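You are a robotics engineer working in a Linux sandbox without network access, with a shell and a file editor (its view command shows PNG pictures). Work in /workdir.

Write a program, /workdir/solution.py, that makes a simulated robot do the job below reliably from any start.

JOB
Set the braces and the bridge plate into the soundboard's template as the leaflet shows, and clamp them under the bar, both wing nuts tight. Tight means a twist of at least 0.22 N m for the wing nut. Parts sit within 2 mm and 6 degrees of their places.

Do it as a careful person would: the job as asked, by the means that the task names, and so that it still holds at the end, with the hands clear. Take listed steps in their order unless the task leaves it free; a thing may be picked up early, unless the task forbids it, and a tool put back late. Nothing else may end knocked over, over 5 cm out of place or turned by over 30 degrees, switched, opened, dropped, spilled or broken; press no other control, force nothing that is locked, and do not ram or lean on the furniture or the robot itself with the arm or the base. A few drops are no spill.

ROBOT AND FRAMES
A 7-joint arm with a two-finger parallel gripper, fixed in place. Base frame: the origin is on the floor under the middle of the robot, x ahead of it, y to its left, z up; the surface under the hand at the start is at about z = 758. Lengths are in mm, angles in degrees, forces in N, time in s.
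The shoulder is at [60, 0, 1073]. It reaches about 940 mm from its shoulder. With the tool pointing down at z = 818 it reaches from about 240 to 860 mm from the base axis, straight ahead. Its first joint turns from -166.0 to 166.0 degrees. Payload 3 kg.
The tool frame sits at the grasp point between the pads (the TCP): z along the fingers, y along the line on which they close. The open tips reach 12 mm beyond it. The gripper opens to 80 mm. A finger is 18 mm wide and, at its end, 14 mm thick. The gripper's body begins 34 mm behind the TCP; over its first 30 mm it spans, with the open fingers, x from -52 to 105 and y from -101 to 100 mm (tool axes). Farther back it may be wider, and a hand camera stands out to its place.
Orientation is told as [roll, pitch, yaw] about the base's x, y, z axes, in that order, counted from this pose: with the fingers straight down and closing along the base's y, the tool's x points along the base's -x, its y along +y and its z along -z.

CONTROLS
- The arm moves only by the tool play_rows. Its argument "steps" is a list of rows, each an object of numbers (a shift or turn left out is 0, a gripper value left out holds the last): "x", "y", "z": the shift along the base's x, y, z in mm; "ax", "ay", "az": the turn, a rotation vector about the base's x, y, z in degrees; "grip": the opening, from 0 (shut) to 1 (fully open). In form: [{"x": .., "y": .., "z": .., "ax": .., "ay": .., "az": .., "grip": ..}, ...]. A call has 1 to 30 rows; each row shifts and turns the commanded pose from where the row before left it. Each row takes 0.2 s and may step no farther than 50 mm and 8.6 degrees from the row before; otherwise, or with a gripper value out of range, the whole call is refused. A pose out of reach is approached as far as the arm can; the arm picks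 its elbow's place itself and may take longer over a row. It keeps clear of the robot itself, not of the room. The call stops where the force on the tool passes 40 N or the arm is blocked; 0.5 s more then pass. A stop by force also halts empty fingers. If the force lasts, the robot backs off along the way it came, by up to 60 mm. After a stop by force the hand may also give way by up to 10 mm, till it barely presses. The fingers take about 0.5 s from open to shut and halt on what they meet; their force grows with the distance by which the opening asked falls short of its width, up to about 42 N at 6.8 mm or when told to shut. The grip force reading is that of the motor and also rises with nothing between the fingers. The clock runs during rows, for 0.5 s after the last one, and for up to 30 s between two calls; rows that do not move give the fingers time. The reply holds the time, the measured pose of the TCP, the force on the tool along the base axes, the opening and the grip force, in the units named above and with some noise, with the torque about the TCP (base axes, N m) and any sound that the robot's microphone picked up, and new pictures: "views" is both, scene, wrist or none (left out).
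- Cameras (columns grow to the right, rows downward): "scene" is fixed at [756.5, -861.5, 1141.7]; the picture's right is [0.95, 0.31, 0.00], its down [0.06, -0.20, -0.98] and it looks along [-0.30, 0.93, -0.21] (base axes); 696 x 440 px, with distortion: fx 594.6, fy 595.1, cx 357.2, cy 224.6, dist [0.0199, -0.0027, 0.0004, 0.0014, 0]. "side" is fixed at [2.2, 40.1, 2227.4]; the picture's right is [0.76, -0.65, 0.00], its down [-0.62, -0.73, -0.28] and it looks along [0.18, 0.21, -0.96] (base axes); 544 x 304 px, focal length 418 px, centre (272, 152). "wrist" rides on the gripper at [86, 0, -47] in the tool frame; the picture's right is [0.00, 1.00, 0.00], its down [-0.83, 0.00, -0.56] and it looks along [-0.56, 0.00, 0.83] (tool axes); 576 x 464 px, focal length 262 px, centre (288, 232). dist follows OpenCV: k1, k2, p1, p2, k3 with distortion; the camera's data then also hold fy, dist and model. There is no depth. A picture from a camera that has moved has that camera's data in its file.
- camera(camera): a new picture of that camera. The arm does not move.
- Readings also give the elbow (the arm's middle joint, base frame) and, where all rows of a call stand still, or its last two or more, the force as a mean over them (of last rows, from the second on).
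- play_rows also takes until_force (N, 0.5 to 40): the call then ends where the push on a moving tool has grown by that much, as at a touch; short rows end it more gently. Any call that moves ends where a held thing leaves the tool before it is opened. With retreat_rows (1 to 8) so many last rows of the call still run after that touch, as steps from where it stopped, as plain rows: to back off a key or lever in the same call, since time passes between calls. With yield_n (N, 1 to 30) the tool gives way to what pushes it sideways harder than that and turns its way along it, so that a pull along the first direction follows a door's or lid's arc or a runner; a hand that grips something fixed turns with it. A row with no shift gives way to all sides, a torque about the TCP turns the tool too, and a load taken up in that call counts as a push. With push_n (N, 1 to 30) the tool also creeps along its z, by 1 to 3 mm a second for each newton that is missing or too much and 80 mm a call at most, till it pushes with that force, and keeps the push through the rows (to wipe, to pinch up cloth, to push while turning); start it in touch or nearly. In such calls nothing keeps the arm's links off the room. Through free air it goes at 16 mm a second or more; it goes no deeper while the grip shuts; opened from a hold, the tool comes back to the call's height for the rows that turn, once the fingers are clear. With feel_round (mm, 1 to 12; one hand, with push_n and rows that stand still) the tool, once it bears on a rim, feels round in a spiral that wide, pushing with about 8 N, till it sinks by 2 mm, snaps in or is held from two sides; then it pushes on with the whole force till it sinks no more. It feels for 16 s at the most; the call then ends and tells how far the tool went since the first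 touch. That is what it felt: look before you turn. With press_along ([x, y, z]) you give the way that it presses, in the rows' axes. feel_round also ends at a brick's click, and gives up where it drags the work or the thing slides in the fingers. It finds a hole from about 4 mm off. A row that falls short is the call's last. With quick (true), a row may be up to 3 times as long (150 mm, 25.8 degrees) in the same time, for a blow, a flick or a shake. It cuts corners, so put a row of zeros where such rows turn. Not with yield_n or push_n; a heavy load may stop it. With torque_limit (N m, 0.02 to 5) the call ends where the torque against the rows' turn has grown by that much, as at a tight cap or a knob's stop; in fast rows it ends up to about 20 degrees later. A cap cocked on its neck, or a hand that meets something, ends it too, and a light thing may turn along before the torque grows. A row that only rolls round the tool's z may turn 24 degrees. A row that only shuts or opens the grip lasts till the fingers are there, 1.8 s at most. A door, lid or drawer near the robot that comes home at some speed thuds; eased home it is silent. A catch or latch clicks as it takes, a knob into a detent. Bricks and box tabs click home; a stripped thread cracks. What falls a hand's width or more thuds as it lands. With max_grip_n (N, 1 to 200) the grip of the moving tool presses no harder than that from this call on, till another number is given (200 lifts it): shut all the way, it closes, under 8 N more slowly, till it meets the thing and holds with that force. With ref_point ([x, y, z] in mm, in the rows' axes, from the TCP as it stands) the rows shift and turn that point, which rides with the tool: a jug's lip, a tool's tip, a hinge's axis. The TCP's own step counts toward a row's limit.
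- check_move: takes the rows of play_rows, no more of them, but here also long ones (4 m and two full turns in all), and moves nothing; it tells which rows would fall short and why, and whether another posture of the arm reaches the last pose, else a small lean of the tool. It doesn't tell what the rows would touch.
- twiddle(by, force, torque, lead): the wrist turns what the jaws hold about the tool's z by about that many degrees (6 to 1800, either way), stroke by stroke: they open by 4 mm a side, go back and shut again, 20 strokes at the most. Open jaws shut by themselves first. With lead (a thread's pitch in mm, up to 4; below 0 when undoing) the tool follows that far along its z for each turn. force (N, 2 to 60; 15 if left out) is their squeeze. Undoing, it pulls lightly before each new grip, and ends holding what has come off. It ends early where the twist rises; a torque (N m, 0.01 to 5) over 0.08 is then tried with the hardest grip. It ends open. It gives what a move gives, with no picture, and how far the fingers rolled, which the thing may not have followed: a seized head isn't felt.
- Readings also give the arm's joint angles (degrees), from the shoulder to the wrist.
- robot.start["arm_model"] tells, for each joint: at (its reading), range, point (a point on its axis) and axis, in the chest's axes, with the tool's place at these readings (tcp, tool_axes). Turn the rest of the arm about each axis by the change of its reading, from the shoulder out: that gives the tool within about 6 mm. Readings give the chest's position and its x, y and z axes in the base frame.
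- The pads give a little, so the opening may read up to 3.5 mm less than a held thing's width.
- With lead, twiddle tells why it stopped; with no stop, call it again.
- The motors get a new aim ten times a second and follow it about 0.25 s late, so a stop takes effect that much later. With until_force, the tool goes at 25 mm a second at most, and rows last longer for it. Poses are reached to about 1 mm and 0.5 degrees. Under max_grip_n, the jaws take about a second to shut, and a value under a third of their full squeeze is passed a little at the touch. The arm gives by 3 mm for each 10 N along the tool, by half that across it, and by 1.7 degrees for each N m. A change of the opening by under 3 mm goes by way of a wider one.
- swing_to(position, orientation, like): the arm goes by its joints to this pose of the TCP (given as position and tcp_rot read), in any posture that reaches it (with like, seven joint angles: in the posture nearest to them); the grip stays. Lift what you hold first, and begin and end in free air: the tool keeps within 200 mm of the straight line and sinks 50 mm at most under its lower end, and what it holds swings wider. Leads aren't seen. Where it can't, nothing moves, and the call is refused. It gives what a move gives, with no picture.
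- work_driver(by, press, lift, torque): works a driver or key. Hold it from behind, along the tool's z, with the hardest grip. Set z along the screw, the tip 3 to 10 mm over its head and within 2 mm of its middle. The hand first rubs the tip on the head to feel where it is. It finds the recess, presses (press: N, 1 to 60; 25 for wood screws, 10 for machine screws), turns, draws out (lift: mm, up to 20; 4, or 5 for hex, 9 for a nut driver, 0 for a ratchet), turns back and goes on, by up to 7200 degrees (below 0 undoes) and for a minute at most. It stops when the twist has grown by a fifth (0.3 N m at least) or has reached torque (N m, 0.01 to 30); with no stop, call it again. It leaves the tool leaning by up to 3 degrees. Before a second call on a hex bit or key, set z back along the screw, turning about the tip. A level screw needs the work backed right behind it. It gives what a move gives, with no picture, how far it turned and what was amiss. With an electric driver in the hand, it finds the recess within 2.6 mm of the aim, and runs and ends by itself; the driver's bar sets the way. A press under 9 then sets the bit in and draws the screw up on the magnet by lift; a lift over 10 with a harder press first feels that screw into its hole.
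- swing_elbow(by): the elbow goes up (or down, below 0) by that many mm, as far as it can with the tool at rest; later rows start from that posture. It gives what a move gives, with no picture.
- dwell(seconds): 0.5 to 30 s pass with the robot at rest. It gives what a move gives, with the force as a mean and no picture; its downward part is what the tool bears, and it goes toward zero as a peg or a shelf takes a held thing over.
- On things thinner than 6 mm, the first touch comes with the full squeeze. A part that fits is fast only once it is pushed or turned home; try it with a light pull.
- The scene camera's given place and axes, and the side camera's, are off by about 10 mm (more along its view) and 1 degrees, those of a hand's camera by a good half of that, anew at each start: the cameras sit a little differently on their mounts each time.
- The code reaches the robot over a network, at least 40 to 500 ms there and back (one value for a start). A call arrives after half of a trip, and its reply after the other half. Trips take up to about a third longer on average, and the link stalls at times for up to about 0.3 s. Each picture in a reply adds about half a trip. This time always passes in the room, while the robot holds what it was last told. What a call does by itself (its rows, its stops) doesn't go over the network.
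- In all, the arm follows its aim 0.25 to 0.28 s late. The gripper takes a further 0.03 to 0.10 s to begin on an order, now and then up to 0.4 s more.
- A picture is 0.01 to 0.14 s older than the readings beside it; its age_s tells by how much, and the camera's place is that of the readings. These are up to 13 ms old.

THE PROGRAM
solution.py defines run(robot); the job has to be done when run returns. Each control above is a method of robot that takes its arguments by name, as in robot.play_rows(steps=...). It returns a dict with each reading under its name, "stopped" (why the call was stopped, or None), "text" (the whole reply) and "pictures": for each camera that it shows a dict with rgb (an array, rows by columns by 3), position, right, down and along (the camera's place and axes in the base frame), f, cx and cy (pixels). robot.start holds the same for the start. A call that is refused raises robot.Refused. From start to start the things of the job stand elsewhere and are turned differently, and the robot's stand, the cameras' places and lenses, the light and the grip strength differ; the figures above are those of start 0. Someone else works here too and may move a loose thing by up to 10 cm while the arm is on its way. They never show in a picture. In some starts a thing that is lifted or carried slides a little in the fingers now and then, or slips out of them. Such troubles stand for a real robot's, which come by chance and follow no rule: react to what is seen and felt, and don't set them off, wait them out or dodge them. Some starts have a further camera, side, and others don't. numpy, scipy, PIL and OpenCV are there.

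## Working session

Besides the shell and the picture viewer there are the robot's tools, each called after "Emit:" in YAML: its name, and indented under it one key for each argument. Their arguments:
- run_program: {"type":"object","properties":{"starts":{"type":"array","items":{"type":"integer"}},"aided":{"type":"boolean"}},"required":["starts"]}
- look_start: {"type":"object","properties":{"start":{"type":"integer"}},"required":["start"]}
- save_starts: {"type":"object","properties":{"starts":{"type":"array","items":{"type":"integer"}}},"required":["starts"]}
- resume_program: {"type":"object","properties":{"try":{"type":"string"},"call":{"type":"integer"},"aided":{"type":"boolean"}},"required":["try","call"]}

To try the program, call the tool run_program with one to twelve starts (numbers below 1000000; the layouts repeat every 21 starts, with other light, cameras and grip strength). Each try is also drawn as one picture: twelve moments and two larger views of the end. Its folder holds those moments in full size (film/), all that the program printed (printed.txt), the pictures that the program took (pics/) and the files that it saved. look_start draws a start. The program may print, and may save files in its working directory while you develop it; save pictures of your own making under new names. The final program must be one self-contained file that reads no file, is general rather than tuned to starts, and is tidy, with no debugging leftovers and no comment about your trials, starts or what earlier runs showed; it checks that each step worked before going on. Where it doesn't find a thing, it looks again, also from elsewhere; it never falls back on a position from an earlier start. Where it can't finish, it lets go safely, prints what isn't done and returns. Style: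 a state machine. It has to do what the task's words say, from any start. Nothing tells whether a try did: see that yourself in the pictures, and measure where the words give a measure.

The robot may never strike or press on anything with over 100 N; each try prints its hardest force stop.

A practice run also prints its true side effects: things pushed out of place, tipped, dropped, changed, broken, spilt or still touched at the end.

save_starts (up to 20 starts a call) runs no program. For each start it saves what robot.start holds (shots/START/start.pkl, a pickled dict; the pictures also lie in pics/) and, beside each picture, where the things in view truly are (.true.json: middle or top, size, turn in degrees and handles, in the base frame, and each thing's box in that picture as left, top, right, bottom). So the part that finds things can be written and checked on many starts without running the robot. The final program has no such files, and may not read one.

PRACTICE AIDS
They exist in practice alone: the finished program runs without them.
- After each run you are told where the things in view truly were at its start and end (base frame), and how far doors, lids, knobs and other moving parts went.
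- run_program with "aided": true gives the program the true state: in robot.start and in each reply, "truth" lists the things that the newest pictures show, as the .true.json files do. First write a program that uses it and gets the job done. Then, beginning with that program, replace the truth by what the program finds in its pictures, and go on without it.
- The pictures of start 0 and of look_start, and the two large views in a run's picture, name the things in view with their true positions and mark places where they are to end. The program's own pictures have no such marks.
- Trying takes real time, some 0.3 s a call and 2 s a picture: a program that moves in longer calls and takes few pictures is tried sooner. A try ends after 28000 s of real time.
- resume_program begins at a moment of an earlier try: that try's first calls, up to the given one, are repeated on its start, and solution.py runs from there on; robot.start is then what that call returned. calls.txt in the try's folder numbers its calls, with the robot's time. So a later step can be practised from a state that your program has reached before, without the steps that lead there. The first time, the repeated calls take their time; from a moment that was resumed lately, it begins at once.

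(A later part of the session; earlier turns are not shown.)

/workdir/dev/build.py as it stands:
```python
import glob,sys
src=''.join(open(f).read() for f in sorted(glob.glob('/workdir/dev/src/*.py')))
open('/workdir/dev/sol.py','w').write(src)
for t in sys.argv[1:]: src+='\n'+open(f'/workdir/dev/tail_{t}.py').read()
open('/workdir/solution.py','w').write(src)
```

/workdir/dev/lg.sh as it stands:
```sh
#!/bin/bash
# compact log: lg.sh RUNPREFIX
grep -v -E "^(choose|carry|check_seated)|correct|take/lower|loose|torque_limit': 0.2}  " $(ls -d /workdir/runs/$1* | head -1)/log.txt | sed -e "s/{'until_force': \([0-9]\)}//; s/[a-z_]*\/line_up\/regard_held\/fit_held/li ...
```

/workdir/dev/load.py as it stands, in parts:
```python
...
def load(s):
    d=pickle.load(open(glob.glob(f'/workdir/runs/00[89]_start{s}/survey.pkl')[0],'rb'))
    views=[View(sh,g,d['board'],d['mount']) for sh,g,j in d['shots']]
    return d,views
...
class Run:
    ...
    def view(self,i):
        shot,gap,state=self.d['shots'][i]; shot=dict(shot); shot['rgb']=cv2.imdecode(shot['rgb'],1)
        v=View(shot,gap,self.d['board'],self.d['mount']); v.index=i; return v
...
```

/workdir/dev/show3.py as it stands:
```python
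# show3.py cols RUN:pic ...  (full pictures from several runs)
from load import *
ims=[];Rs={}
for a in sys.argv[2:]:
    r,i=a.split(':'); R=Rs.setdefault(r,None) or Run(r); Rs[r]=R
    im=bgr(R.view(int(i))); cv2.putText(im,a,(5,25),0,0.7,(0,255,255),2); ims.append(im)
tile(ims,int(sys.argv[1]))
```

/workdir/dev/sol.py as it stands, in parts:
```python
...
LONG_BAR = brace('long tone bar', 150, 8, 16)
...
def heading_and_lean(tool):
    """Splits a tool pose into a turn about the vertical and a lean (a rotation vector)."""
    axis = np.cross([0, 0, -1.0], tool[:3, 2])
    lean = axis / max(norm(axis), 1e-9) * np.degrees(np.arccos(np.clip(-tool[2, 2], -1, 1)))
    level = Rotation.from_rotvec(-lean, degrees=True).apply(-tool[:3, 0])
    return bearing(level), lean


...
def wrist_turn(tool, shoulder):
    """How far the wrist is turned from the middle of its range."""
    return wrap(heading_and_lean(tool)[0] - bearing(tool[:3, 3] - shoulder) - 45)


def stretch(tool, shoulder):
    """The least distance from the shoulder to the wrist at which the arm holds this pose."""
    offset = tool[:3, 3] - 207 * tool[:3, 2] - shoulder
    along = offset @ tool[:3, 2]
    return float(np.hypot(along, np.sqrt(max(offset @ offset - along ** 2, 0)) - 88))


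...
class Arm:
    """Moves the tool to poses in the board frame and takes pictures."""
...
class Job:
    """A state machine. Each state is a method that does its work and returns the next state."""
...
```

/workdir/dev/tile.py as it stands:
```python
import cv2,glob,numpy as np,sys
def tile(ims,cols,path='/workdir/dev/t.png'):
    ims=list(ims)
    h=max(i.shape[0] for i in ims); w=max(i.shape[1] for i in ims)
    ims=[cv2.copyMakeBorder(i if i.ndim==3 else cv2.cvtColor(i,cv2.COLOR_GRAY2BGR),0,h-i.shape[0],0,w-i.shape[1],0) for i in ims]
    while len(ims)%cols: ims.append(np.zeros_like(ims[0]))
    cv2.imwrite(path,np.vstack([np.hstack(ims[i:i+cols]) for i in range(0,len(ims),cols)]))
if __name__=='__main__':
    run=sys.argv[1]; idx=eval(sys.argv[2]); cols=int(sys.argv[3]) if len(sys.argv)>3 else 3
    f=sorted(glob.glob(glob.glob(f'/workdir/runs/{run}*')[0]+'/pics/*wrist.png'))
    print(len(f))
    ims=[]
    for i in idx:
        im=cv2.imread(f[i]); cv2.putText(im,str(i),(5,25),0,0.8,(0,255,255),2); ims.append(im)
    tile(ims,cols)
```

```bash
cd /workdir; dev/lg.sh 023_start7 > /tmp/l7.txt; grep -n -E "^(take|slide_clear|stand_up|inspect|survey) |TROUBLE|fit check_seated|fit inspect| part " /tmp/l7.txt | sed -n '18,130p' | cut -c1-140
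```

```text
100:survey blue-marked cross brace t 630.5 pic 44
119: part [-1.99 25.89 29.79] -50 grasp (([ 0. , 0. , 17.7]), 180, ([0., 0.]), 20, (0.0)) 
120:take blue-marked cross brace t 678.9 pic 55
134: TROUBLE the blue-marked cross brace does not go into its place
140:survey blue-marked cross brace t 797.5 pic 59
157: part [-3.73 23.2 29.95] -47 grasp (([ 0. , 0. , 17.7]), 180, ([0., 0.]), 20, (0.0)) 
158:take blue-marked cross brace t 844.4 pic 70
172: TROUBLE the blue-marked cross brace does not go into its place
178:survey blue-marked cross brace t 1008.0 pic 74
197: part [-1.44 22.86 31.22] -48 grasp (([ 0. , 0. , 17.7]), 180, ([0., 0.]), 20, (0.0)) 
198:take blue-marked cross brace t 1055.3 pic 85
210: TROUBLE the blue-marked cross brace does not go into its place
216: part [-6.38 21.88 30.89] 130 grasp (([ 0. , 0. , 14.2]), 0, ([0., 0.]), 28, (2.0)) 
217:take blue-marked cross brace t 1191.7 pic 89
220:stand_up blue-marked cross brace t 1222.9 pic 90
225: part [-249.26 -127.35 -0.34] 90 grasp (([-30. , 0. , 14.2]), 180, ([0., 0.]), 28, (3.8)) 
226:take blue-marked cross brace t 1246.6 pic 93
229:stand_up blue-marked cross brace t 1285.0 pic 94
234: part [-251.94 -85.72 -0.76] 90 grasp (([-70. , 0. , 14.2]), 180, ([0., 0.]), 24, (8.2)) 
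235:take blue-marked cross brace t 1302.4 pic 97
238:stand_up blue-marked cross brace t 1343.9 pic 98
243: part [-234.5 -129.14 -0.3 ] 88 grasp (([-25. , 0. , 17.7]), 180, ([0., 0.]), 16, (3.5)) 
244:take blue-marked cross brace t 1361.6 pic 101
260: TROUBLE the blue-marked cross brace does not go into its place
266: part [-235.31 -127.03 0.01] 89 grasp (([-30. , 0. , 17.7]), 180, ([0., 0.]), 16, (3.8)) 
267:take blue-marked cross brace t 1536.0 pic 105
281: TROUBLE the blue-marked cross brace does not go into its place
287: part [-233.18 -124.93 0.15] 90 grasp (([-30. , 0. , 17.7]), 180, ([0., 0.]), 16, (3.8)) 
288:take blue-marked cross brace t 1684.2 pic 109
300: TROUBLE the blue-marked cross brace does not go into its place
306: part [-234.12 -123.49 -0.14] 90 grasp (([-35. , 0. , 17.7]), 180, ([0., 0.]), 16, (4.1)) 
307:take blue-marked cross brace t 1837.5 pic 113
317: TROUBLE the blue-marked cross brace does not go into its place
323: part [-235.93 -125.6 -0.34] 91 grasp (([-30. , 0. , 17.7]), 180, ([0., 0.]), 16, (3.8)) 
324:take blue-marked cross brace t 1952.2 pic 117
334: fit check_seated blue-marked [ 0.07 0.3 -0.75 0.49 0.1 0.17] 0.81 pics [118, 119]
335: part [-487.41 49.34 0. ] 68 grasp None slide ((14.748170926730584), 0, ([32., 0.]), ([ 64.74, -25.96])) cpu 18
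336:slide_clear long tone bar t 2066.2 pic 120
343: part [-427.77 27.65 0.05] -112 grasp (([30. , 0. , 14.2]), 0, ([0., 0.]), 28, (10.1)) 
344:take long tone bar t 2113.8 pic 124
347:stand_up long tone bar t 2135.4 pic 125
352: part [-229.35 -126.97 -0.3 ] -89 grasp (([30. , 0. , 17.7]), 0, ([0., 0.]), 12, (15.8)) 
353:take long tone bar t 2157.2 pic 128
356: TROUBLE something is in the way of the fingers
358:survey long tone bar t 2178.5 pic 129
359: part [-229.58 -127.07 0. ] 91 grasp (([-30. , 0. , 17.7]), 0, ([0., 0.]), 16, (3.8)) 
360:take long tone bar t 2225.8 pic 140
366: fit check_seated long tone ba [-0.34 -0.86 -0.55 -0.01 -0.06 -0.05] 0.89 pics [141, 142]
367: part [ 130.92 -221.27 0. ] 3 grasp (([ 0. , 0. , 17.7]), 180, ([0., 0.]), 20, (0.0)) 
368:take short tone bar t 2272.0 pic 143
374: fit check_seated short tone b [ 0.27 0.61 -0.34 0.07 0.04 -0.21] 0.89 pics [144, 145]
375: part [ 344.09 -171.98 0. ] -61 grasp (([ 0. , 0. , 17.7]), 180, ([0., 0.]), 19, (0.5)) 
376:take finger brace t 2312.4 pic 146
381: fit check_seated finger brace [-0.32 0.22 -0.11 0.94 0.3 0.02] 0.88 pics [147, 148]
382: part [494.76 -97.28 0. ] -10 grasp (([ 0. , 0. , 17.7]), 0, ([0., 0.]), 19, (0.5)) 
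383:take finger brace t 2350.2 pic 149
388: fit check_seated finger brace [ 0.77 -0.55 -0.35 0.59 0.54 0.36] 0.88 pics [150, 151]
389: part [ 416.21 -205.39 0. ] 90 grasp (([ 0. , 0. , 17.7]), 0, ([0., 0.]), 19, (0.5)) 
390:take finger brace t 2397.9 pic 152
392: TROUBLE the finger brace is not where it was
394:survey finger brace t 2408.7 pic 153
395: part [ 467.13 -206.19 0. ] 91 grasp (([ 0. , 0. , 17.7]), 0, ([0., 0.]), 19, (0.5)) 
396:take finger brace t 2452.0 pic 164
401: fit check_seated finger brace [-0.6 -0.06 0.01 0.07 -0.21 0.1 ] 0.88 pics [165, 166]
402: part [329.81 -24.02 0. ] 52 grasp (([ 0. , 0. , 17.7]), 0, ([0., 0.]), 19, (0.5)) 
403:take finger brace t 2493.9 pic 167
408: fit check_seated finger brace [-0.29 -0.25 -0.5 0.12 -0.14 0.11] 0.88 pics [168, 169]
409: part [397.21 -57.84 0. ] 87 grasp (([-15. , 0. , 17.7]), 0, ([0., 0.]), 30, (5.5)) 
410:take flat neck graft t 2527.8 pic 170
422: TROUBLE the flat neck graft does not go into its place
428: part [398.28 -58.24 -0.24] 88 grasp (([-15. , 0. , 17.7]), 0, ([0., 0.]), 30, (5.5)) 
429:take flat neck graft t 2641.9 pic 174
439: TROUBLE the flat neck graft does not go into its place
445: part [400.36 -58.93 -0.26] 89 grasp (([-15. , 0. , 17.7]), 0, ([0., 0.]), 30, (5.5)) 
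446:take flat neck graft t 2736.7 pic 178
458: TROUBLE the flat neck graft does not go into its place
464: part [400.78 -61.96 -0.39] 89 grasp (([-15. , 0. , 17.7]), 0, ([0., 0.]), 30, (5.5)) 
465:take flat neck graft t 2832.4 pic 182
470: fit check_seated flat neck gr [ 0.4 -0.56 -0.61 -0.38 -0.21 -0.05] 0.93 pics [183, 184]
471: part [-431.69 -147.18 0. ] -6 grasp (([ 0. , 0. , 22.7]), 180, ([0., 0.]), 24, (2.5)) 
472:take wide shoulder brace t 2863.9 pic 185
477: fit check_seated wide shoulde [-0.22 0.49 -0.29 0.17 0.12 -0.07] 0.93 pics [186, 187]
478:inspect clamp bar t 2902.4 pic 188
479: fit inspect wide shoulde [ 0.31 -0.54 -0.19 -2.23 0.03 -0.09] 0.94 pics [190, 189, 188]
480: fit inspect flat neck gr [ 0.31 -0.56 -0.25 -1.78 -0.36 0.07] 0.94 pics [190, 189, 188]
481: fit inspect finger brace [ 0.39 0.15 -0.29 0.84 0.64 0.1 ] 0.91 pics [189, 188, 190]
482: fit inspect finger brace [ 0.41 -0.22 -0.28 -0.81 0.35 0.03] 0.91 pics [189, 188, 190]
483: fit inspect finger brace [ 0.67 0.41 -0.94 3.83 0.6 0.11] 0.84 pics [189, 188, 191, 190]
484: fit inspect finger brace [-0.52 1.09 -0.5 3.22 1.09 0.13] 0.89 pics [189, 188, 191]
485: fit inspect short tone b [ 0.6 -0. -0.28 -1.76 0.02 -0.17] 0.86 pics [188, 189, 190]
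486: fit inspect long tone ba [ 0.56 0.11 -0.39 -1.31 0.01 -0.06] 0.93 pics [189, 188, 190]
487: fit inspect blue-marked [-0.47 0.33 -0.36 2.63 0.02 0.1 ] 0.89 pics [189, 188, 190]
488: fit inspect red-marked c [-0.83 0.41 -3.59 -0.17 -0.09 -0.05] 0.5 pics [188, 189, 191, 190]
489: fit inspect bridge plate [-0.32 -0.29 -0.44 -0.78 0.23 -0.28] 0.96 pics [189, 188, 191, 190]
493:survey red-marked cross brace t 2931.2 pic 195
498: part [ 128.86 -165.59 21.1 ] 75 grasp (([ 0. , 0. , 17.7]), 0, ([0., 0.]), 20, (0.0)) 
499:take red-marked cross brace t 2983.5 pic 206
502: TROUBLE the red-marked cross brace is not between the fingers
504:survey red-marked cross brace t 3015.3 pic 207
507: part [ 123.35 -163.7 19.09] 75 grasp (([ 0. , 0. , 14.2]), 0, ([0., 0.]), 28, (2.0)) 
508:take red-marked cross brace t 3058.8 pic 218
511:stand_up red-marked cross brace t 3098.4 pic 219
516: part [-235.2 -124.66 -0.42] -90 grasp (([50. , 0. , 17.7]), 0, ([0., 0.]), 20, (3.0)) 
517:take red-marked cross brace t 3120.8 pic 222
527: TROUBLE the red-marked cross brace does not go into its place
533: part [-233.88 -125.21 -0.17] -89 grasp (([50. , 0. , 17.7]), 0, ([0., 0.]), 20, (3.0)) 
534:take red-marked cross brace t 3266.8 pic 226
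544: TROUBLE the red-marked cross brace does not go into its place
550: part [-232.72 -126.61 -0.1 ] -88 grasp (([80. , 0. , 17.7]), 0, ([0., 0.]), 20, (4.8)) 
551:take red-marked cross brace t 3410.9 pic 230
563: TROUBLE the red-marked cross brace does not go into its place
569: part [-238.46 -121.82 -0.12] -86 grasp (([50. , 0. , 17.7]), 180, ([0., 0.]), 20, (3.0)) 
570:take red-marked cross brace t 3561.6 pic 234
```

```bash
cd /workdir/dev; python3 show3.py 2 023_start7:24 023_start7:25 023_start7:26 023_start7:27
```

```text
(no output)
```

View /workdir/dev/t.png

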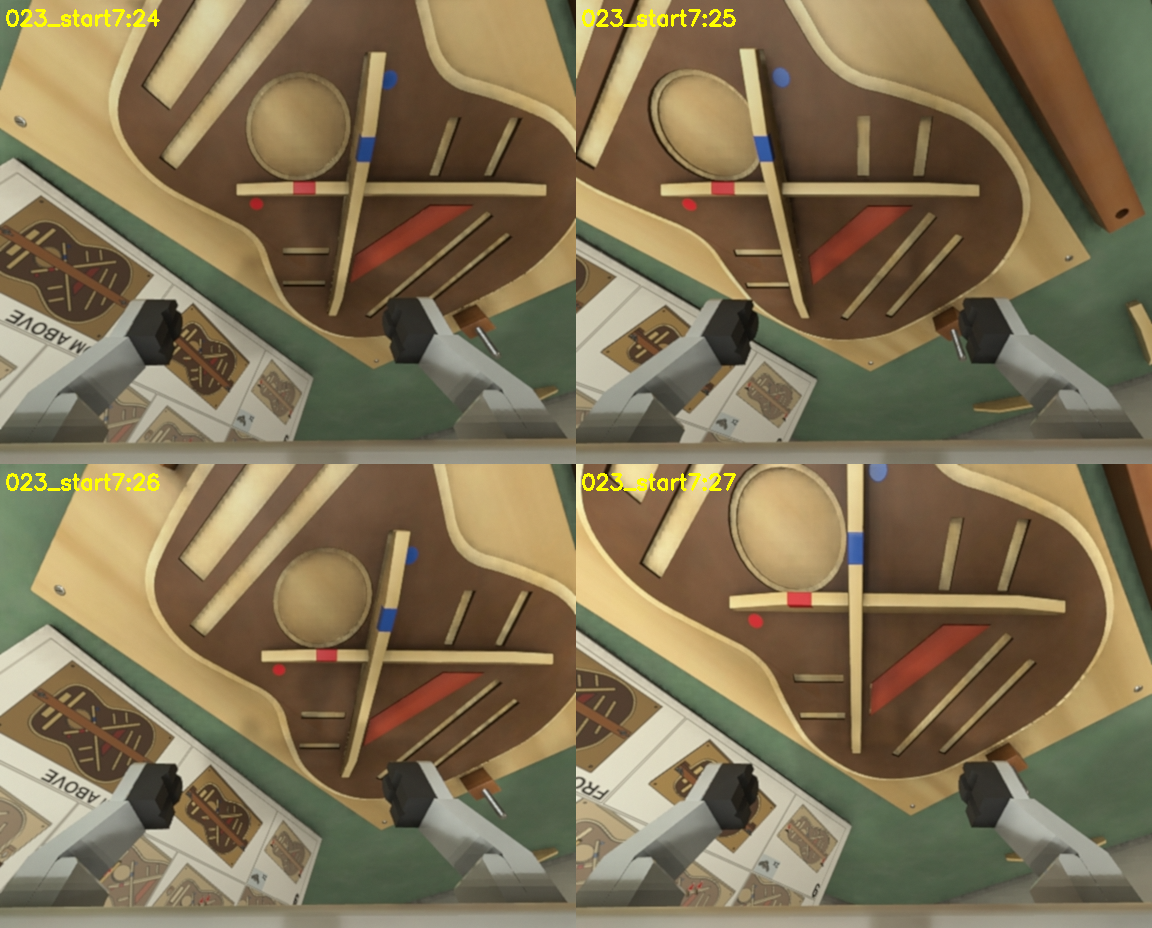

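```bash
cd /workdir; sed -n '244,334p' /tmp/l7.txt | grep -v -E "^ (trace|fit search)|recover|search" | sed -e "s/{'push_n[^}]*}/feel/" | cut -c1-130; sed -n '410,470p' /tmp/l7.txt | grep -v -E "^ (trace|fit search)|recover|search" | sed -e "s/{'push_n[^}]*}/feel/" | cut -c1-130
```

```text
take blue-marked cross brace t 1361.6 pic 101
 fit take/hover blue-marked [ 0.35 -0.09 0. 0. 0. -0. ] 0.23 pics [101]
 play take/come_down/lower [ 0.47 -0.38 -0.16 0.16 0.08 -0.01] F [-0.92 -0.35 0. ] gap 16.0
seat blue-marked cross brace t 1395.1 pic 102
 play seat/lower in row 6: TOUCH [ 0.77 0.15 13.67 0.44 0.06 -0.16] F [-0.71 -0.71 0.7 ] gap 7.3
 play seat/press feel [ 2.54 -1.76 7.37 -0.35 -0.72 -0.35] F [ 0.4 -0.39 7.51] gap 7.3
 play seat/lower in row 3: TOUCH [ 3.24 -2.61 7.37 -0.42 -0.79 -0.35] F [-0.14 -0.42 1. ] gap 7.3
 play seat/press feel [ 1.69 -2.47 5.67 0.14 -0.51 -1.75] F [ 1.1 -0.49 7.43] gap 7.3
 play seat/lower in row 2: TOUCH [ 1.48 -2.39 5.97 -0.07 -0.58 -1.95] F [ 0.77 -5.16 4.5 ] gap 7.3
 play seat/press feel [ 9.38 -9.76 7.17 -0.07 -1. -0.85] F [-0.41 -0.9 7.71] gap 7.3
 play seat/lower in row 10: TOUCH [-0.01 0.22 9.17 0.01 0.2 -0.05] F [0.85 1.13 0.7 ] gap 7.3
 play seat/press feel [-1.21 1.71 6.27 -0.28 -0.36 -1.25] F [ 0.61 -0.31 7.5 ] gap 7.3
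 play seat/lower in row 3: TOUCH [-1.7 1.64 6.27 -0.35 -0.29 -1.15] F [-0.14 -0.85 0.7 ] gap 7.3
 play seat/press feel [ 3.31 -4.8 6.27 -0.28 -0.36 -1.65] F [-0.16 -1.35 7.64] gap 7.3
 play seat/lower in row 11: TOUCH [-0.57 1.07 6.47 0.15 -0.08 -0.15] F [-0.28 0.85 1.2 ] gap 7.3
 play seat/press feel [-0.22 -1.12 5.57 0.57 -0.23 -1.06] F [ 0.78 -0.11 7.48] gap 7.3
 TROUBLE the blue-marked cross brace does not go into its place
 part [-235.31 -127.03 0.01] 89 grasp (([-30. , 0. , 17.7]), 180, ([0., 0.]), 16, (3.8)) 
take blue-marked cross brace t 1536.0 pic 105
 fit take/hover blue-marked [ 0.52 -0.18 0. -0. 0. 0.07] 0.6 pics [105]
 play take/come_down/lower [-0.1 -0.35 0.75 -0.24 0.06 -0.15] F [-0.56 1.13 -0.9 ] gap 15.9
seat blue-marked cross brace t 1566.0 pic 106
 play seat/lower in row 7: TOUCH [ 0.23 -0.54 11.78 0.14 -0.11 0.15] F [ 0.14 -0.71 1. ] gap 7.1
 play seat/press feel in row 2: SANK [ 1.36 1.44 5.98 -0.77 -0.89 1.05] F [ 0.96 -0.17 7.51] gap 7.1
 play seat/lower in row 2: TOUCH [ 1.01 1.65 5.98 -0.77 -0.89 1.05] F [-0.07 -0.64 -0.5 ] gap 7.1
 play seat/press feel [ 4.18 -5.21 5.28 -0.78 -1.02 -0.55] F [ 0.11 -0.25 7.26] gap 7.1
 play seat/lower in row 11: TOUCH [ 0.72 -1.18 7.28 0.07 0.1 0.25] F [-0. -0.28 0.7 ] gap 7.1
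 play seat/press feel [ 4.33 -2.39 5.38 0. 0.17 -0.05] F [-0.35 -1.38 7.74] gap 7.1
 play seat/lower in row 2: TOUCH [ 5.32 -3.38 5.18 -0.07 0.1 0.55] F [0. 0.14 0.7 ] gap 7.1
 play seat/press feel in row 2: SANK [ 5.03 -5.5 5.38 0.29 -0.25 0.45] F [-0.42 0.09 7.61] gap 7.1
 play seat/lower in row 13: TOUCH [-0.19 0.31 5.28 0.07 -0.04 0.05] F [ 0.35 -0.64 1.6 ] gap 7.1
 play seat/press feel [ 5.25 -3.59 4.88 -0.49 -0.46 -0.65] F [ 0.15 -0.93 7.53] gap 7.1
 TROUBLE the blue-marked cross brace does not go into its place
 part [-233.18 -124.93 0.15] 90 grasp (([-30. , 0. , 17.7]), 180, ([0., 0.]), 16, (3.8)) 
take blue-marked cross brace t 1684.2 pic 109
 fit take/hover blue-marked [-0.06 0.18 0. -0. 0. 0.02] 0.57 pics [109]
 play take/come_down/lower [-0.02 -0.31 0.22 -0.21 0.08 -0.08] F [0. 0.99 0.1 ] gap 16.3
seat blue-marked cross brace t 1716.1 pic 110
 play seat/lower in row 9: TOUCH [ 0.08 0.26 11.11 -0.03 -0.16 0.27] F [-0.14 -0.42 0.1 ] gap 7.2
 play seat/press feel [-1.2 1.25 4.91 0.67 0.41 0.27] F [1.05 0.08 7.24] gap 7.2
 play seat/lower in row 2: TOUCH [-1.69 1.32 5.01 0.75 0.34 -0.03] F [ 1.2 1.48 -0.2 ] gap 7.2
 play seat/press feel [ 4.53 -2.08 5.01 -0.9 1.39 1.18] F [0.37 0.08 7.55] gap 7.2
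 play seat/lower in row 12: TOUCH [ 0.36 -0.02 5.31 0.32 -0.09 -0.33] F [ 0.07 -0.07 0.8 ] gap 7.2
 play seat/press feel [ 4.38 -2.93 4.31 -0.17 -0.02 0.27] F [-0.76 -0.92 7.61] gap 7.2
 play seat/lower in row 11: TOUCH [ 0.22 0.26 5.21 0.32 0.05 -0.03] F [0.14 0.42 1.3 ] gap 7.2
 play seat/press feel [ 3.96 -2.22 4.21 0.25 0.55 0.67] F [-1.15 -1.33 7.24] gap 7.2
 TROUBLE the blue-marked cross brace does not go into its place
 part [-234.12 -123.49 -0.14] 90 grasp (([-35. , 0. , 17.7]), 180, ([0., 0.]), 16, (4.1)) 
take blue-marked cross brace t 1837.5 pic 113
 fit take/hover blue-marked [ 0.19 -0.17 0. -0. -0. 0.03] 0.63 pics [113]
 play take/come_down/lower [ 0.07 -0.23 -0.35 -0.1 0.05 0.21] F [-0.07 -0.21 0.9 ] gap 15.7
seat blue-marked cross brace t 1867.9 pic 114
 play seat/lower in row 8: TOUCH [-0.07 -0.31 11.48 -0.24 0.16 0.4 ] F [0.5 0.64 0.2 ] gap 7.0
 play seat/press feel [ 5.23 -5.62 4.58 0.18 -0.26 -0.6 ] F [ 0.19 -0.59 7. ] gap 7.0
 play seat/lower in row 12: TOUCH [-0.14 -0.38 4.18 -0.1 0.16 -0.4 ] F [1.98 1.69 0.5 ] gap 7.0
 play seat/press feel [ 4.67 -1.23 4.08 -1.75 1.2 1.89] F [-0.21 -0.4 7.55] gap 7.0
 play seat/lower in row 10: TOUCH [-1.27 0.47 7.58 -0.03 -0.33 -0.3 ] F [0.57 0.14 0.6 ] gap 7.0
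 play seat/press feel [ 4.95 -6.18 4.08 -0.25 -0.68 -1.7 ] F [ 0.94 -1.14 7.44] gap 7.0
 TROUBLE the blue-marked cross brace does not go into its place
 part [-235.93 -125.6 -0.34] 91 grasp (([-30. , 0. , 17.7]), 180, ([0., 0.]), 16, (3.8)) 
take blue-marked cross brace t 1952.2 pic 117
 fit take/hover blue-marked [ 0.61 -0.05 0. -0. 0. 0.03] 0.27 pics [117]
 play take/come_down/lower [ 0.6 0.21 0.86 -0.08 -0.36 0.26] F [ 0.42 -0.42 -1.3 ] gap 16.4
seat blue-marked cross brace t 1984.1 pic 118
 play seat/lower in row 12: TOUCH [-0.55 -0.92 8.56 0.11 -0.04 0.03] F [-1.41 0.14 0.3 ] gap 7.1
 play seat/press feel [ 6.09 -3.33 4.06 -0.88 0.95 -0.07] F [-0.19 -0.61 7.5 ] gap 7.1
 play seat/lower in row 11: TOUCH [ 0.65 -0.57 8.56 -0.1 -0.11 0.33] F [-0.57 0. 0.1 ] gap 7.1
 play seat/press feel [ 4.75 -2.84 3.86 -0.1 -0.67 0.63] F [ 0.35 -0.65 7.21] gap 7.1
 play seat/lower in row 13: TOUCH [ 1.29 -0.36 3.46 0.25 -0.04 0.03] F [-0.36 -1.2 -1.2 ] gap 7.1
 play seat/press feel [ 0.3 0.49 -0.34 0.04 1.45 0.03] F [-0.36 1.17 7.24] gap 7.1
 fit check_seated blue-marked [ 0.07 0.3 -0.75 0.49 0.1 0.17] 0.81 pics [118, 119]
take flat neck graft t 2527.8 pic 170
 fit take/hover flat neck gr [-0.13 0.04 0. 0. 0. -0.08] 0.87 pics [170]
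 play take/come_down/lower [ 0.21 1.36 -0.96 -0.04 -0.22 0.03] F [ 0.14 -0.57 -0.2 ] gap 30.1
seat flat neck graft t 2547.8 pic 171
 play seat/lower in row 2: TOUCH [-0.89 1.36 11.6 0.07 0.08 -0.13] F [0.42 0.28 1.7 ] gap 16.7
 play seat/press feel [ 1.87 0.86 10. 0.36 0.19 0.87] F [ 0.44 -0.43 7.81] gap 16.7
 play seat/lower in row 2: TOUCH [ 1.66 0.65 10.8 0.26 0.19 0.87] F [ 0.64 -0.5 2.9 ] gap 16.7
 play seat/press feel [1.23 0.94 9.7 0.16 0.49 2.27] F [0.69 0.11 7.93] gap 16.7
 play seat/lower in row 2: TOUCH [ 0.24 1.08 9. -0.03 -0.02 -0.13] F [ 1.13 -0. 2.1 ] gap 16.7
 play seat/press feel [-0.9 -5.28 8.2 0.06 -0.22 -1.03] F [ 0.35 -1.03 7.68] gap 16.7
 play seat/lower in row 2: TOUCH [-0.32 -0.05 8.4 -0.03 -0.02 0.07] F [ 1.55 -0.71 2.7 ] gap 16.7
 play seat/press feel [ 1.29 -5.78 7.3 0.27 0.09 0.87] F [ 0.83 -0.25 7.94] gap 16.7
 TROUBLE the flat neck graft does not go into its place
 part [398.28 -58.24 -0.24] 88 grasp (([-15. , 0. , 17.7]), 0, ([0., 0.]), 30, (5.5)) 
take flat neck graft t 2641.9 pic 174
 fit take/hover flat neck gr [-0.03 0.14 0. -0. -0. 0.02] 0.87 pics [174]
 play take/come_down/lower [-0.87 -0.17 0.3 -0.21 0.11 0.05] F [-0. -0.14 -0.1 ] gap 29.8
seat flat neck graft t 2660.7 pic 175
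 play seat/lower in row 3: TOUCH [ 0.73 -0.55 6.96 0.18 0.01 0.05] F [-0.35 0.64 1.3 ] gap 16.9
 play seat/press feel in row 2: SANK [-0.13 -4.79 6.96 -0.22 -0.19 0.55] F [-1.1 0.01 7.74] gap 16.9
 play seat/lower in row 3: TOUCH [-0.12 0.44 6.76 -0.12 -0.19 0.05] F [ 0.99 -0.71 0.3 ] gap 16.9
 play seat/press feel [-0.33 0.37 5.96 0.28 -0.29 0.15] F [-0.39 -0.44 7.9 ] gap 16.9
 play seat/lower in row 3: TOUCH [-0.4 0.44 6.46 -0.02 -0.09 0.05] F [-0.64 -0.78 1.1 ] gap 16.9
 play seat/press feel [ 0.09 -3.87 5.86 -0.2 0.81 -2.15] F [-1.19 -0.14 7.75] gap 16.9
 TROUBLE the flat neck graft does not go into its place
 part [400.36 -58.93 -0.26] 89 grasp (([-15. , 0. , 17.7]), 0, ([0., 0.]), 30, (5.5)) 
take flat neck graft t 2736.7 pic 178
 fit take/hover flat neck gr [-0.01 0.02 0. 0. -0. 0.01] 0.87 pics [178]
 play take/come_down/lower [ 0.32 -0.61 -1.01 -0.12 0.23 0.04] F [ 0.56 -1.13 0.8 ] gap 29.9
seat flat neck graft t 2756.0 pic 179
 play seat/lower in row 2: TOUCH [-0.03 0.74 7.84 0.26 -0.07 0.03] F [ 0.21 -0.5 0.9 ] gap 16.8
 play seat/press feel in row 2: SANK [ 0.18 -0.18 6.24 -0.03 0.32 -1.77] F [ 0.17 -1.51 7.81] gap 16.8
 play seat/lower in row 2: TOUCH [-0.1 0.11 6.24 -0.03 0.32 -1.77] F [-0.35 -0.21 2.2 ] gap 16.8
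 play seat/press feel in row 2: SANK [ 0.82 -1.94 6.24 0.17 0.62 -1.07] F [-0.97 -0.84 7.78] gap 16.8
 play seat/lower in row 3: TOUCH [-0.17 0.04 6.04 0.06 -0.07 -0.27] F [ 1.06 -0.5 0.4 ] gap 16.8
 play seat/press feel in row 2: SANK [ 1.25 0.74 5.84 0.16 0.13 -0.17] F [ 0.26 -1.21 7.79] gap 16.8
 play seat/lower in row 3: TOUCH [ 0.04 0.25 5.64 -0.04 -0.27 -0.17] F [1.2 0.63 0.7 ] gap 16.8
 play seat/press feel [ 1.09 -7.46 5.14 0.06 0.13 0.03] F [-0.07 -1.33 7.67] gap 16.8
 TROUBLE the flat neck graft does not go into its place
 part [400.78 -61.96 -0.39] 89 grasp (([-15. , 0. , 17.7]), 0, ([0., 0.]), 30, (5.5)) 
take flat neck graft t 2832.4 pic 182
 fit take/hover flat neck gr [-0.11 -0.1 0. -0. -0. 0.01] 0.9 pics [182]
 play take/come_down/lower [ 0.8 -0.11 0.52 -0.05 -0.08 -0.09] F [ 0.49 -0.5 0.1 ] gap 30.1
seat flat neck graft t 2850.8 pic 183
 play seat/lower in row 6: TOUCH [ 0.78 0.23 -0.24 -0.07 0.32 -0.07] F [-0.92 -0.35 1. ] gap 16.8
 fit check_seated flat neck gr [ 0.4 -0.56 -0.61 -0.38 -0.21 -0.05] 0.93 pics [183, 184]
```

```bash
cd /workdir/dev; python3 show3.py 3 023_start7:42 023_start7:57 023_start7:72 023_start7:87 023_start7:119 023_start7:183; python3 -c "
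import cv2
im=cv2.imread('t.png'); cv2.imwrite('t.png',cv2.resize(im,None,fx=0.8,fy=0.8,interpolation=cv2.INTER_AREA))"
```

```text
(no output)
```

View /workdir/dev/t.png

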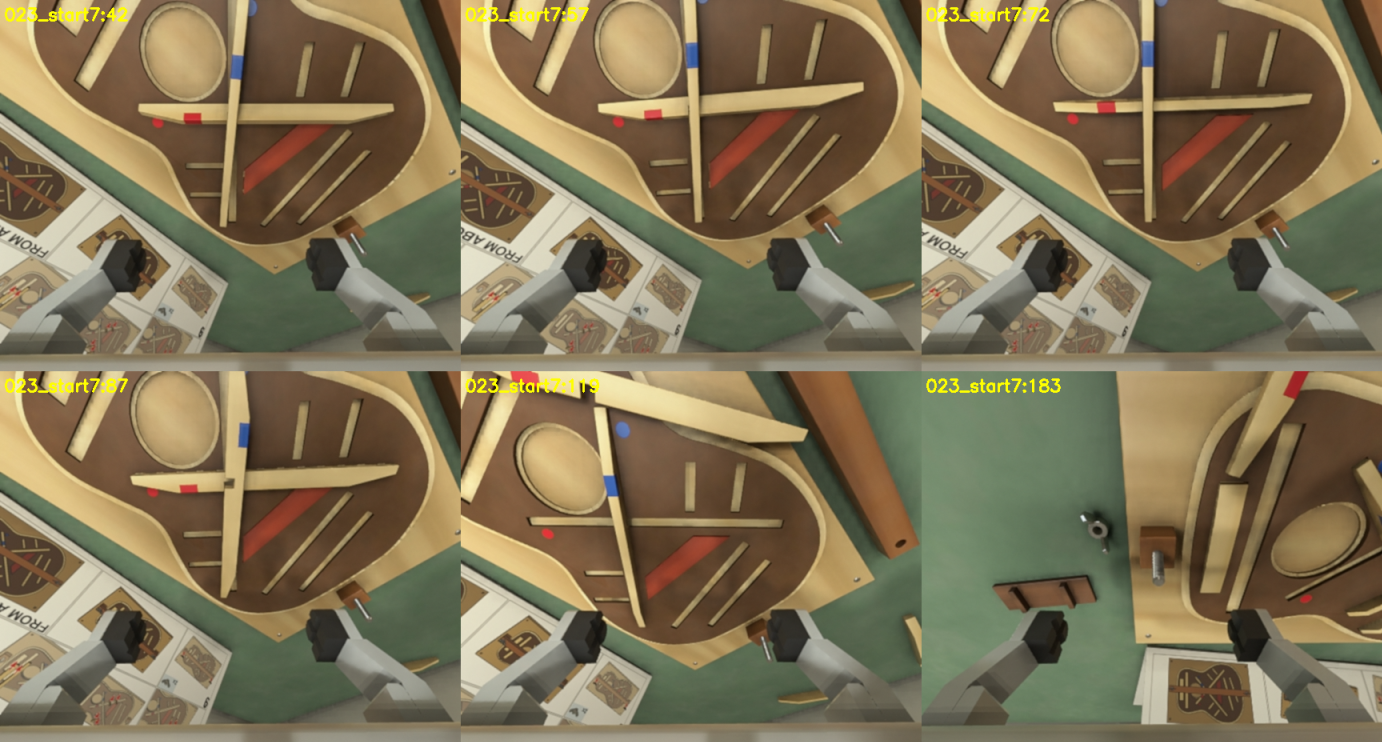

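```bash
cd /workdir/dev; cat load.py | head -60; cat > /tmp/q.py <<'EOF'
import sys; sys.path.insert(0,'/workdir/dev')
from load import *
R=Run('023_start18')
import pickle
d=pickle.load(open('/workdir/runs/023_start18/log.pkl','rb'))
sh=d['shoulder']; print('shoulder',sh)
for i in (19,20,21,22,23,24,34,46):
    v=R.view(i); t=v.tool
    print(i,t[:3,3].round(1),heading_and_lean(t),'turn',round(wrist_turn(t,sh)),'stretch',round(stretch(t,sh)),'base',v.tool_in_base[:3,3].round())
EOF
python3 /tmp/q.py; ls ../runs/023_start18 ../runs/023_start18/pics | head -30
```

```text
import sys,glob,pickle,json,numpy as np,cv2
sys.path.insert(0,'/workdir/dev')
from tile import tile
import sol
from sol import *
def load(s):
    d=pickle.load(open(glob.glob(f'/workdir/runs/00[89]_start{s}/survey.pkl')[0],'rb'))
    views=[View(sh,g,d['board'],d['mount']) for sh,g,j in d['shots']]
    return d,views
def truth(s,board):
    out={}
    for f in glob.glob(f'/workdir/shots/{s}/pics/*.true.json'):
        for t in json.load(open(f))['things']:
            out[(t['name'],tuple(t['centre']))]=t
    res=[]
    for t in out.values():
        p=inv(board)@pose(*t['centre'],t['yaw'])
        res.append((t['name'],p[:3,3],bearing(p[:3,0]),t['size']))
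    return res
def bgr(v): return v.rgb[...,::-1].copy()
KN={k.name:k for k in (RED,BLUE,SHOULDER,LONG_BAR,SHORT_BAR,GRAFT,FINGER,PLATE,CLAMP,NUT)}
KN.update({k.name+'~':postures(k)[-1] for k in list(KN.values())})
def crop(v,thing,Z=5,reach=1.5,area=None,size=500,extra=()):
    px=np.clip(v.project(np.concatenate(thing.corners)),0,[576,464]); c=(px.min(0)+px.max(0))/2
    Z=min(Z,size/(np.ptp(px,axis=0).max()+16))
    M=np.array([[Z,0,size/2-Z*c[0]],[0,Z,size/2-Z*c[1]]])
    im=cv2.warpAffine(bgr(v),M,(size,size),flags=cv2.INTER_CUBIC)
    pts,_,_,n,f,st=match_outline(thing,v,reach)
    P=lambda p:tuple(np.round((M@[*p,1])*16).astype(int).tolist())
    for p,q,s_,nn in zip(v.project(apply(thing.pose,pts)),f,st,n):
        ok=s_>4 and abs((p-q)@nn)<0.9
        cv2.circle(im,P(p),24,(255,255,0) if ok else (255,0,255),-1,cv2.LINE_AA,4)
        if s_>4: cv2.line(im,P(p),P(q),(0,0,255),1,cv2.LINE_AA,4)
    return im
def tthing(s,d,name,i=0):
    n,p,y,size=[t for t in truth(s,d['board']) if t[0]==name][i]
    k=KN[n]; return Thing(k,pose(*p[:2],14 if k is PLATE else 0,y+(90 if k is PLATE else 0)))
def bench(s):
    B=Bench.__new__(Bench); B.fixed,B.clutter,B.surface,B.region,th,sh=pickle.load(open(f'/tmp/bench{s}.pkl','rb'))
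    B.loose=[Thing(KN[n],p) for n,p in th]; B.seated=[]; B.rests=[Thing(REST,raised(x.pose,-14)) for x in B.loose if x.kind is PLATE]; B.clutter&=~footprint([c for t in B.rests for c in t.corners],16)
    return B,sh
class Run:
    def __init__(self,name):
        self.dir=sorted(glob.glob(f'/workdir/runs/{name}*'),key=len)[0]; self.d=pickle.load(open(self.dir+'/log.pkl','rb')); self.fits=[f for f in self.d['fits'] if f[0]!='bench']; self.benches=[f for f in self.d['fits'] if f[0]=='bench']
    def view(self,i):
        shot,gap,state=self.d['shots'][i]; shot=dict(shot); shot['rgb']=cv2.imdecode(shot['rgb'],1)
        v=View(shot,gap,self.d['board'],self.d['mount']); v.index=i; return v
    def fit_at(self,pic): return [f for f in self.fits if pic in f[5]][-1]
def wire(v,things,col=(0,255,255)):
    im=bgr(v)
    for t in things:
        for so,c in zip(t.kind.solids,t.corners):
            px=v.project(c)
            for a,b,_,_ in so.edges: cv2.line(im,tuple((np.clip(px[a],-9e3,9e3)*8).astype(int).tolist()),tuple((np.clip(px[b],-9e3,9e3)*8).astype(int).tolist()),col,1,cv2.LINE_AA,3)
    return im
shoulder [ 121.32447029 -515.32878732  333.20113697]
19 [-309.5  -43.4   68. ] (-84.57964980775279, array([-0.,  0.,  0.])) turn 98 stretch 554 base [533. 430. 808.]
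20 [ 58.9  36.2 149.7] (134.73332180755637, array([0., 0., 0.])) turn -7 stretch 467 base [612.  62. 889.]
21 [-19.6 -40.8 147.5] (134.7396816644872, array([0., 0., 0.])) turn -17 stretch 407 base [535. 140. 887.]
22 [-312.3   -3.6  122.6] (164.34162124509479, array([-0., -0., -0.])) turn -11 stretch 583 base [572. 433. 862.]
23 [ 428.1 -120.6  315.2] (73.26506406545177, array([-10.73544382,  -0.32664033,  -0.        ])) turn -24 stretch 485 base [ 454. -307. 1055.]
24 [ 640.2 -120.5  316. ] (63.50776339624886, array([-10.73612057,   1.51487299,   0.        ])) turn -19 stretch 625 base [ 454. -519. 1056.]
34 [-304.  -106.6  175.9] (168.27226831329313, array([1.2353086 , 1.80926585, 0.        ])) turn -13 stretch 496 base [469. 425. 916.]
46 [-345.1  -93.6  155.9] (171.26318515062988, array([0.98021526, 2.03792666, 0.        ])) turn -12 stretch 534 base [483. 466. 896.]
../runs/023_start18:
calls.txt
film
film.png
log.pkl
log.txt
pics
printed.txt
solution.py

../runs/023_start18/pics:
000_scene.json
000_scene.png
000_side.json
000_side.png
000_wrist.json
000_wrist.png
002_wrist.json
002_wrist.png
005_wrist.json
005_wrist.png
007_wrist.json
007_wrist.png
010_wrist.json
010_wrist.png
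013_wrist.json
013_wrist.png
016_wrist.json
016_wrist.png
018_wrist.json
```

```bash
cd /workdir; sed -n '88,100p' runs/023_start18/calls.txt; cat > solution.py <<'EOF'
import numpy as np
def run(robot):
    print(robot.start['text'])
    print({k:v for k,v in robot.start.items() if k not in ('pictures','text','arm_model')})
    # board -x is base +y here
    rows=[dict(x=-3,y=18,z=-4)]*10
    print(robot.check_move(steps=rows)['text'])
    r=robot.play_rows(steps=rows); print(r['text']); print(r['stopped'])
    r=robot.play_rows(steps=[dict(x=-1,y=3)]*10,until_force=5); print(r['text']); print(r['stopped'])
EOF
```

```text
88 216.5 s play_rows
89 217.5 s play_rows
90 237.2 s play_rows
91 238.1 s play_rows
92 239.7 s play_rows
93 240.9 s play_rows
94 242.3 s play_rows
95 243.8 s play_rows
96 245.2 s play_rows
97 246.5 s play_rows
98 247.5 s play_rows
99 248.6 s play_rows
100 250.4 s play_rows
```

Emit:
resume_program:
  try: "023_start18"
  call: 90

```text
start 18: the program ran to its end; ended at 232 s after 3 calls; force stops 0; side effects: none; picture: runs/024_start18/film.png
truly, at the start (base frame, mm): red-marked cross brace middle [574.0, 378.0, 748.0], turned 4.0 degrees; blue-marked cross brace middle [561.0, 432.0, 748.0], turned 5.0 degrees; wide shoulder brace middle [553.0, 522.0, 748.0], turned -148.0 degrees; long tone bar middle [543.0, 622.0, 748.0], turned -179.0 degrees; short tone bar middle [494.0, -197.0, 748.0], turned 8.0 degrees; finger brace middle [383.0, -162.0, 746.0], turned -90.0 degrees; finger brace middle [405.0, -237.0, 746.0], turned 160.0 degrees; finger brace middle [388.0, -57.0, 746.0], turned 83.0 degrees; finger brace middle [591.0, -233.0, 746.0], turned 85.0 degrees; flat neck graft middle [561.0, -333.0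, 744.0], turned 166.0 degrees; bridge plate middle [675.0, -213.0, 756.0], turned 9.0 degrees; clamp bar middle [391.0, 263.0, 749.0], turned 90.0 degrees; wing nut middle [797.0, -113.0, 750.0], turned 60.0 degrees; wing nut middle [376.0, 12.0, 750.0], turned -2.0 degrees; bridge plate rest middle [675.0, -213.0, 747.0], turned -81.0 degrees; tone knob middle [425.0, -460.0, 749.0], turned -90.0 degrees
truly, at the end (base frame, mm): red-marked cross brace middle [554.0, 124.0, 768.0], turned -45.0 degrees; blue-marked cross brace middle [596.0, 123.0, 768.0], turned -135.0 degrees; wide shoulder brace middle [553.0, 522.0, 748.0], turned -148.0 degrees; long tone bar middle [543.0, 622.0, 748.0], turned -179.0 degrees; short tone bar middle [494.0, -197.0, 748.0], turned 8.0 degrees; finger brace middle [383.0, -162.0, 746.0], turned -90.0 degrees; finger brace middle [405.0, -237.0, 746.0], turned 160.0 degrees; finger brace middle [388.0, -57.0, 746.0], turned 83.0 degrees; finger brace middle [591.0, -233.0, 746.0], turned 85.0 degrees; flat neck graft middle [561.0, -333.0, 744.0], turned 166.0 degrees; bridge plate middle [575.0, 168.0, 763.0], turned -90.0 degrees; clamp bar middle [391.0, 263.0, 749.0], turned 90.0 degrees; wing nut middle [797.0, -113.0, 750.0], turned 60.0 degrees; wing nut middle [376.0, 12.0, 750.0], turned -2.0 degrees; leaflet middle [875.0, 158.0, 873.0], turned -89.0 degrees
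clock: 229.1
position: [572.3, 423.9, 867.1]
tcp_rot: [-1.2, 2.4, 74.1]
contact_force: [-0.5, -0.2, -0.8]
torque: [-0.02, -0.01, -0.01]
finger_gap: 70.0
grip_force: 0.1
joint angles: [163.8, -89.4, -89.9, 93.5, -90.4, 92.4, 3.2]
elbow: [388.8, -9.7, 1078.7]
out of reach, approached as far as the arm can: row 11 (row 11: joint 1 at its end (1 is at the shoulder); short by 34.0 mm and 3.0 degrees)
joints allow a turn about the tool's z of: [110.0, -210.0]
chest position: [0.1, -0.0, 1073.0]
chest axes: [[1.0, 0.0, 0.0], [0.0, 1.0, 0.0], [0.0, 0.0, 1.0]]
{'stopped': None, 'clock': 229.1, 'position': [572.3, 423.9, 867.1], 'tcp_rot': [-1.2, 2.4, 74.1], 'contact_force': [-0.5, -0.2, -0.8], 'torque': [-0.02, -0.01, -0.01], 'finger_gap': 70.0, 'grip_force': 0.1, 'joint angles': [163.8, -89.4, -89.9, 93.5, -90.4, 92.4, 3.2], 'elbow': [388.8, -9.7, 1078.7], 'out of reach, approached as far as the arm can': 'row 11 (row 11: joint 1 at its end (1 is at the shoulder); short by 34.0 mm and 3.0 degrees)', "joints allow a turn about the tool's z of": [110.0, -210.0], 'chest position': [0.1, -0.0, 1073.0], 'chest axes': [[1.0, 0.0, 0.0], [0.0, 1.0, 0.0], [0.0, 0.0, 1.0]]}
would fall short: row 1, 2, 3, 4, 5, 6, 7, 8, 9, 10 (row 1: joint 1 at its end (1 is at the shoulder); short by 19.0 mm and 0.0 degrees; another posture of the arm reaches the last pose)
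clock: 230.2
position: [572.4, 423.7, 867.5]
tcp_rot: [-1.2, 2.3, 74.1]
contact_force: [-0.3, 0.4, 0.0]
torque: [0.0, 0.0, 0.02]
finger_gap: 70.0
grip_force: 0.1
joint angles: [163.8, -89.3, -89.9, 93.6, -90.4, 92.4, 3.2]
elbow: [388.8, -9.7, 1078.7]
out of reach, approached as far as the arm can: row 1 (row 1: joint 1 at its end (1 is at the shoulder); short by 18.0 mm and 0.0 degrees)
joints allow a turn about the tool's z of: [110.0, -210.0]
chest position: [0.1, -0.0, 1073.0]
chest axes: [[1.0, 0.0, 0.0], [0.0, 1.0, 0.0], [0.0, 0.0, 1.0]]
None
clock: 231.6
position: [570.5, 425.6, 867.4]
tcp_rot: [-1.0, 1.9, 74.0]
contact_force: [0.7, -0.4, 0.6]
torque: [-0.02, -0.01, 0.03]
finger_gap: 70.0
grip_force: 0.0
joint angles: [163.6, -88.3, -90.8, 94.0, -89.2, 91.0, 3.5]
elbow: [386.5, -9.2, 1080.6]
out of reach, approached as far as the arm can: row 3 (row 3: joint 1 at its end (1 is at the shoulder); short by 5.0 mm and 0.0 degrees)
joints allow a turn about the tool's z of: [110.0, -210.0]
chest position: [0.1, 0.1, 1073.0]
chest axes: [[1.0, 0.0, 0.0], [0.0, 1.0, -0.0001], [0.0, 0.0001, 1.0]]
None
```

```bash
cd /workdir; cat >> dev/tail_log.py <<'EOF'
_JLOG=open('joints.txt','w')
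_play1=Arm.play
def _play(self,path,gaps=None,**o):
    try: return _play1(self,path,gaps,**o)
    finally: print(self.reading['clock'],_J.get('state'),self.reading['joint angles'],self.reading['elbow'],self.reading['position'],self.reading['tcp_rot'][2],*[v for k,v in self.reading.items() if 'out of reach' in k],file=_JLOG,flush=True)
Arm.play=_play
EOF
cat > dev/tail_stop.py <<'EOF'
_choose=Job.choose
def choose(self):
    if self.steps[0][0] is LONG_BAR: return None
    return _choose(self)
Job.choose=choose
EOF
python3 dev/build.py log stop; python3 - <<'EOF'
import pickle
d=pickle.load(open('/workdir/shots/0/start.pkl','rb'))
print(d['arm_model'])
EOF
```

```text
{'at': [76.34, -16.3, -0.02, 140.4, -0.01, 55.9, 76.32], 'range': [[-164.0, 164.0], [-99.0, 99.0], [-164.0, 164.0], [6.0, 174.0], [-164.0, 164.0], [-33.0, 179.0], [-209.0, 119.0]], 'point': [[60.0, 0.0, 0.0], [60.0, 0.0, 0.0], [39.1, -86.2, 303.3], [57.8, -9.2, 326.5], [143.9, 344.7, 179.4], [143.9, 344.7, 179.4], [164.7, 430.1, 72.4]], 'axis': [[0.0, 0.0, 1.0], [-0.9717, 0.2362, 0.0], [-0.0663, -0.2727, 0.9598], [-0.9716, 0.2365, 0.0001], [0.1958, 0.8045, -0.5608], [-0.9717, 0.2364, -0.0001], [0.0001, -0.0001, -1.0]], 'slides': [False, False, False, False, False, False, False], 'tcp': [164.7, 430.1, -27.6], 'tool_axes': [[-1.0, 0.0, -0.0001], [0.0, 1.0, -0.0001], [0.0001, -0.0001, -1.0]]}
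```

Emit:
run_program:
  starts: [18]

```text
start 18: the program ran to its end; ended at 189 s after 85 calls; force stops 0; side effects: none; picture: runs/025_start18/film.png
truly, at the start (base frame, mm): red-marked cross brace middle [574.0, 378.0, 748.0], turned 4.0 degrees; blue-marked cross brace middle [561.0, 432.0, 748.0], turned 5.0 degrees; wide shoulder brace middle [553.0, 522.0, 748.0], turned -148.0 degrees; long tone bar middle [543.0, 622.0, 748.0], turned -179.0 degrees; short tone bar middle [494.0, -197.0, 748.0], turned 8.0 degrees; finger brace middle [383.0, -162.0, 746.0], turned -90.0 degrees; finger brace middle [405.0, -237.0, 746.0], turned 160.0 degrees; finger brace middle [388.0, -57.0, 746.0], turned 83.0 degrees; finger brace middle [591.0, -233.0, 746.0], turned 85.0 degrees; flat neck graft middle [561.0, -333.0, 744.0], turned 166.0 degrees; bridge plate middle [675.0, -213.0, 756.0], turned 9.0 degrees; clamp bar middle [391.0, 263.0, 749.0], turned 90.0 degrees; wing nut middle [797.0, -113.0, 750.0], turned 60.0 degrees; wing nut middle [376.0, 12.0, 750.0], turned -2.0 degrees; bridge plate rest middle [675.0, -213.0, 747.0], turned -81.0 degrees; tone knob middle [425.0, -460.0, 749.0], turned -90.0 degrees
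truly, at the end (base frame, mm): red-marked cross brace middle [554.0, 123.0, 768.0], turned -45.0 degrees; blue-marked cross brace middle [597.0, 124.0, 768.0], turned -135.0 degrees; wide shoulder brace middle [553.0, 522.0, 748.0], turned -148.0 degrees; long tone bar middle [543.0, 622.0, 748.0], turned -179.0 degrees; short tone bar middle [494.0, -197.0, 748.0], turned 8.0 degrees; finger brace middle [383.0, -162.0, 746.0], turned -90.0 degrees; finger brace middle [405.0, -237.0, 746.0], turned 160.0 degrees; finger brace middle [388.0, -57.0, 746.0], turned 83.0 degrees; finger brace middle [591.0, -233.0, 746.0], turned 85.0 degrees; flat neck graft middle [561.0, -333.0, 744.0], turned 166.0 degrees; bridge plate middle [575.0, 168.0, 763.0], turned -90.0 degrees; clamp bar middle [391.0, 263.0, 749.0], turned 90.0 degrees; wing nut middle [797.0, -113.0, 750.0], turned 60.0 degrees; wing nut middle [376.0, 12.0, 750.0], turned -2.0 degrees; leaflet middle [875.0, 158.0, 873.0], turned -89.0 degrees; bridge plate rest middle [675.0, -213.0, 747.0], turned -81.0 degrees
Not done: long tone bar, short tone bar, finger brace, finger brace, finger brace, finger brace, flat neck graft, wide shoulder brace, clamp bar, wing nut, wing nut
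```

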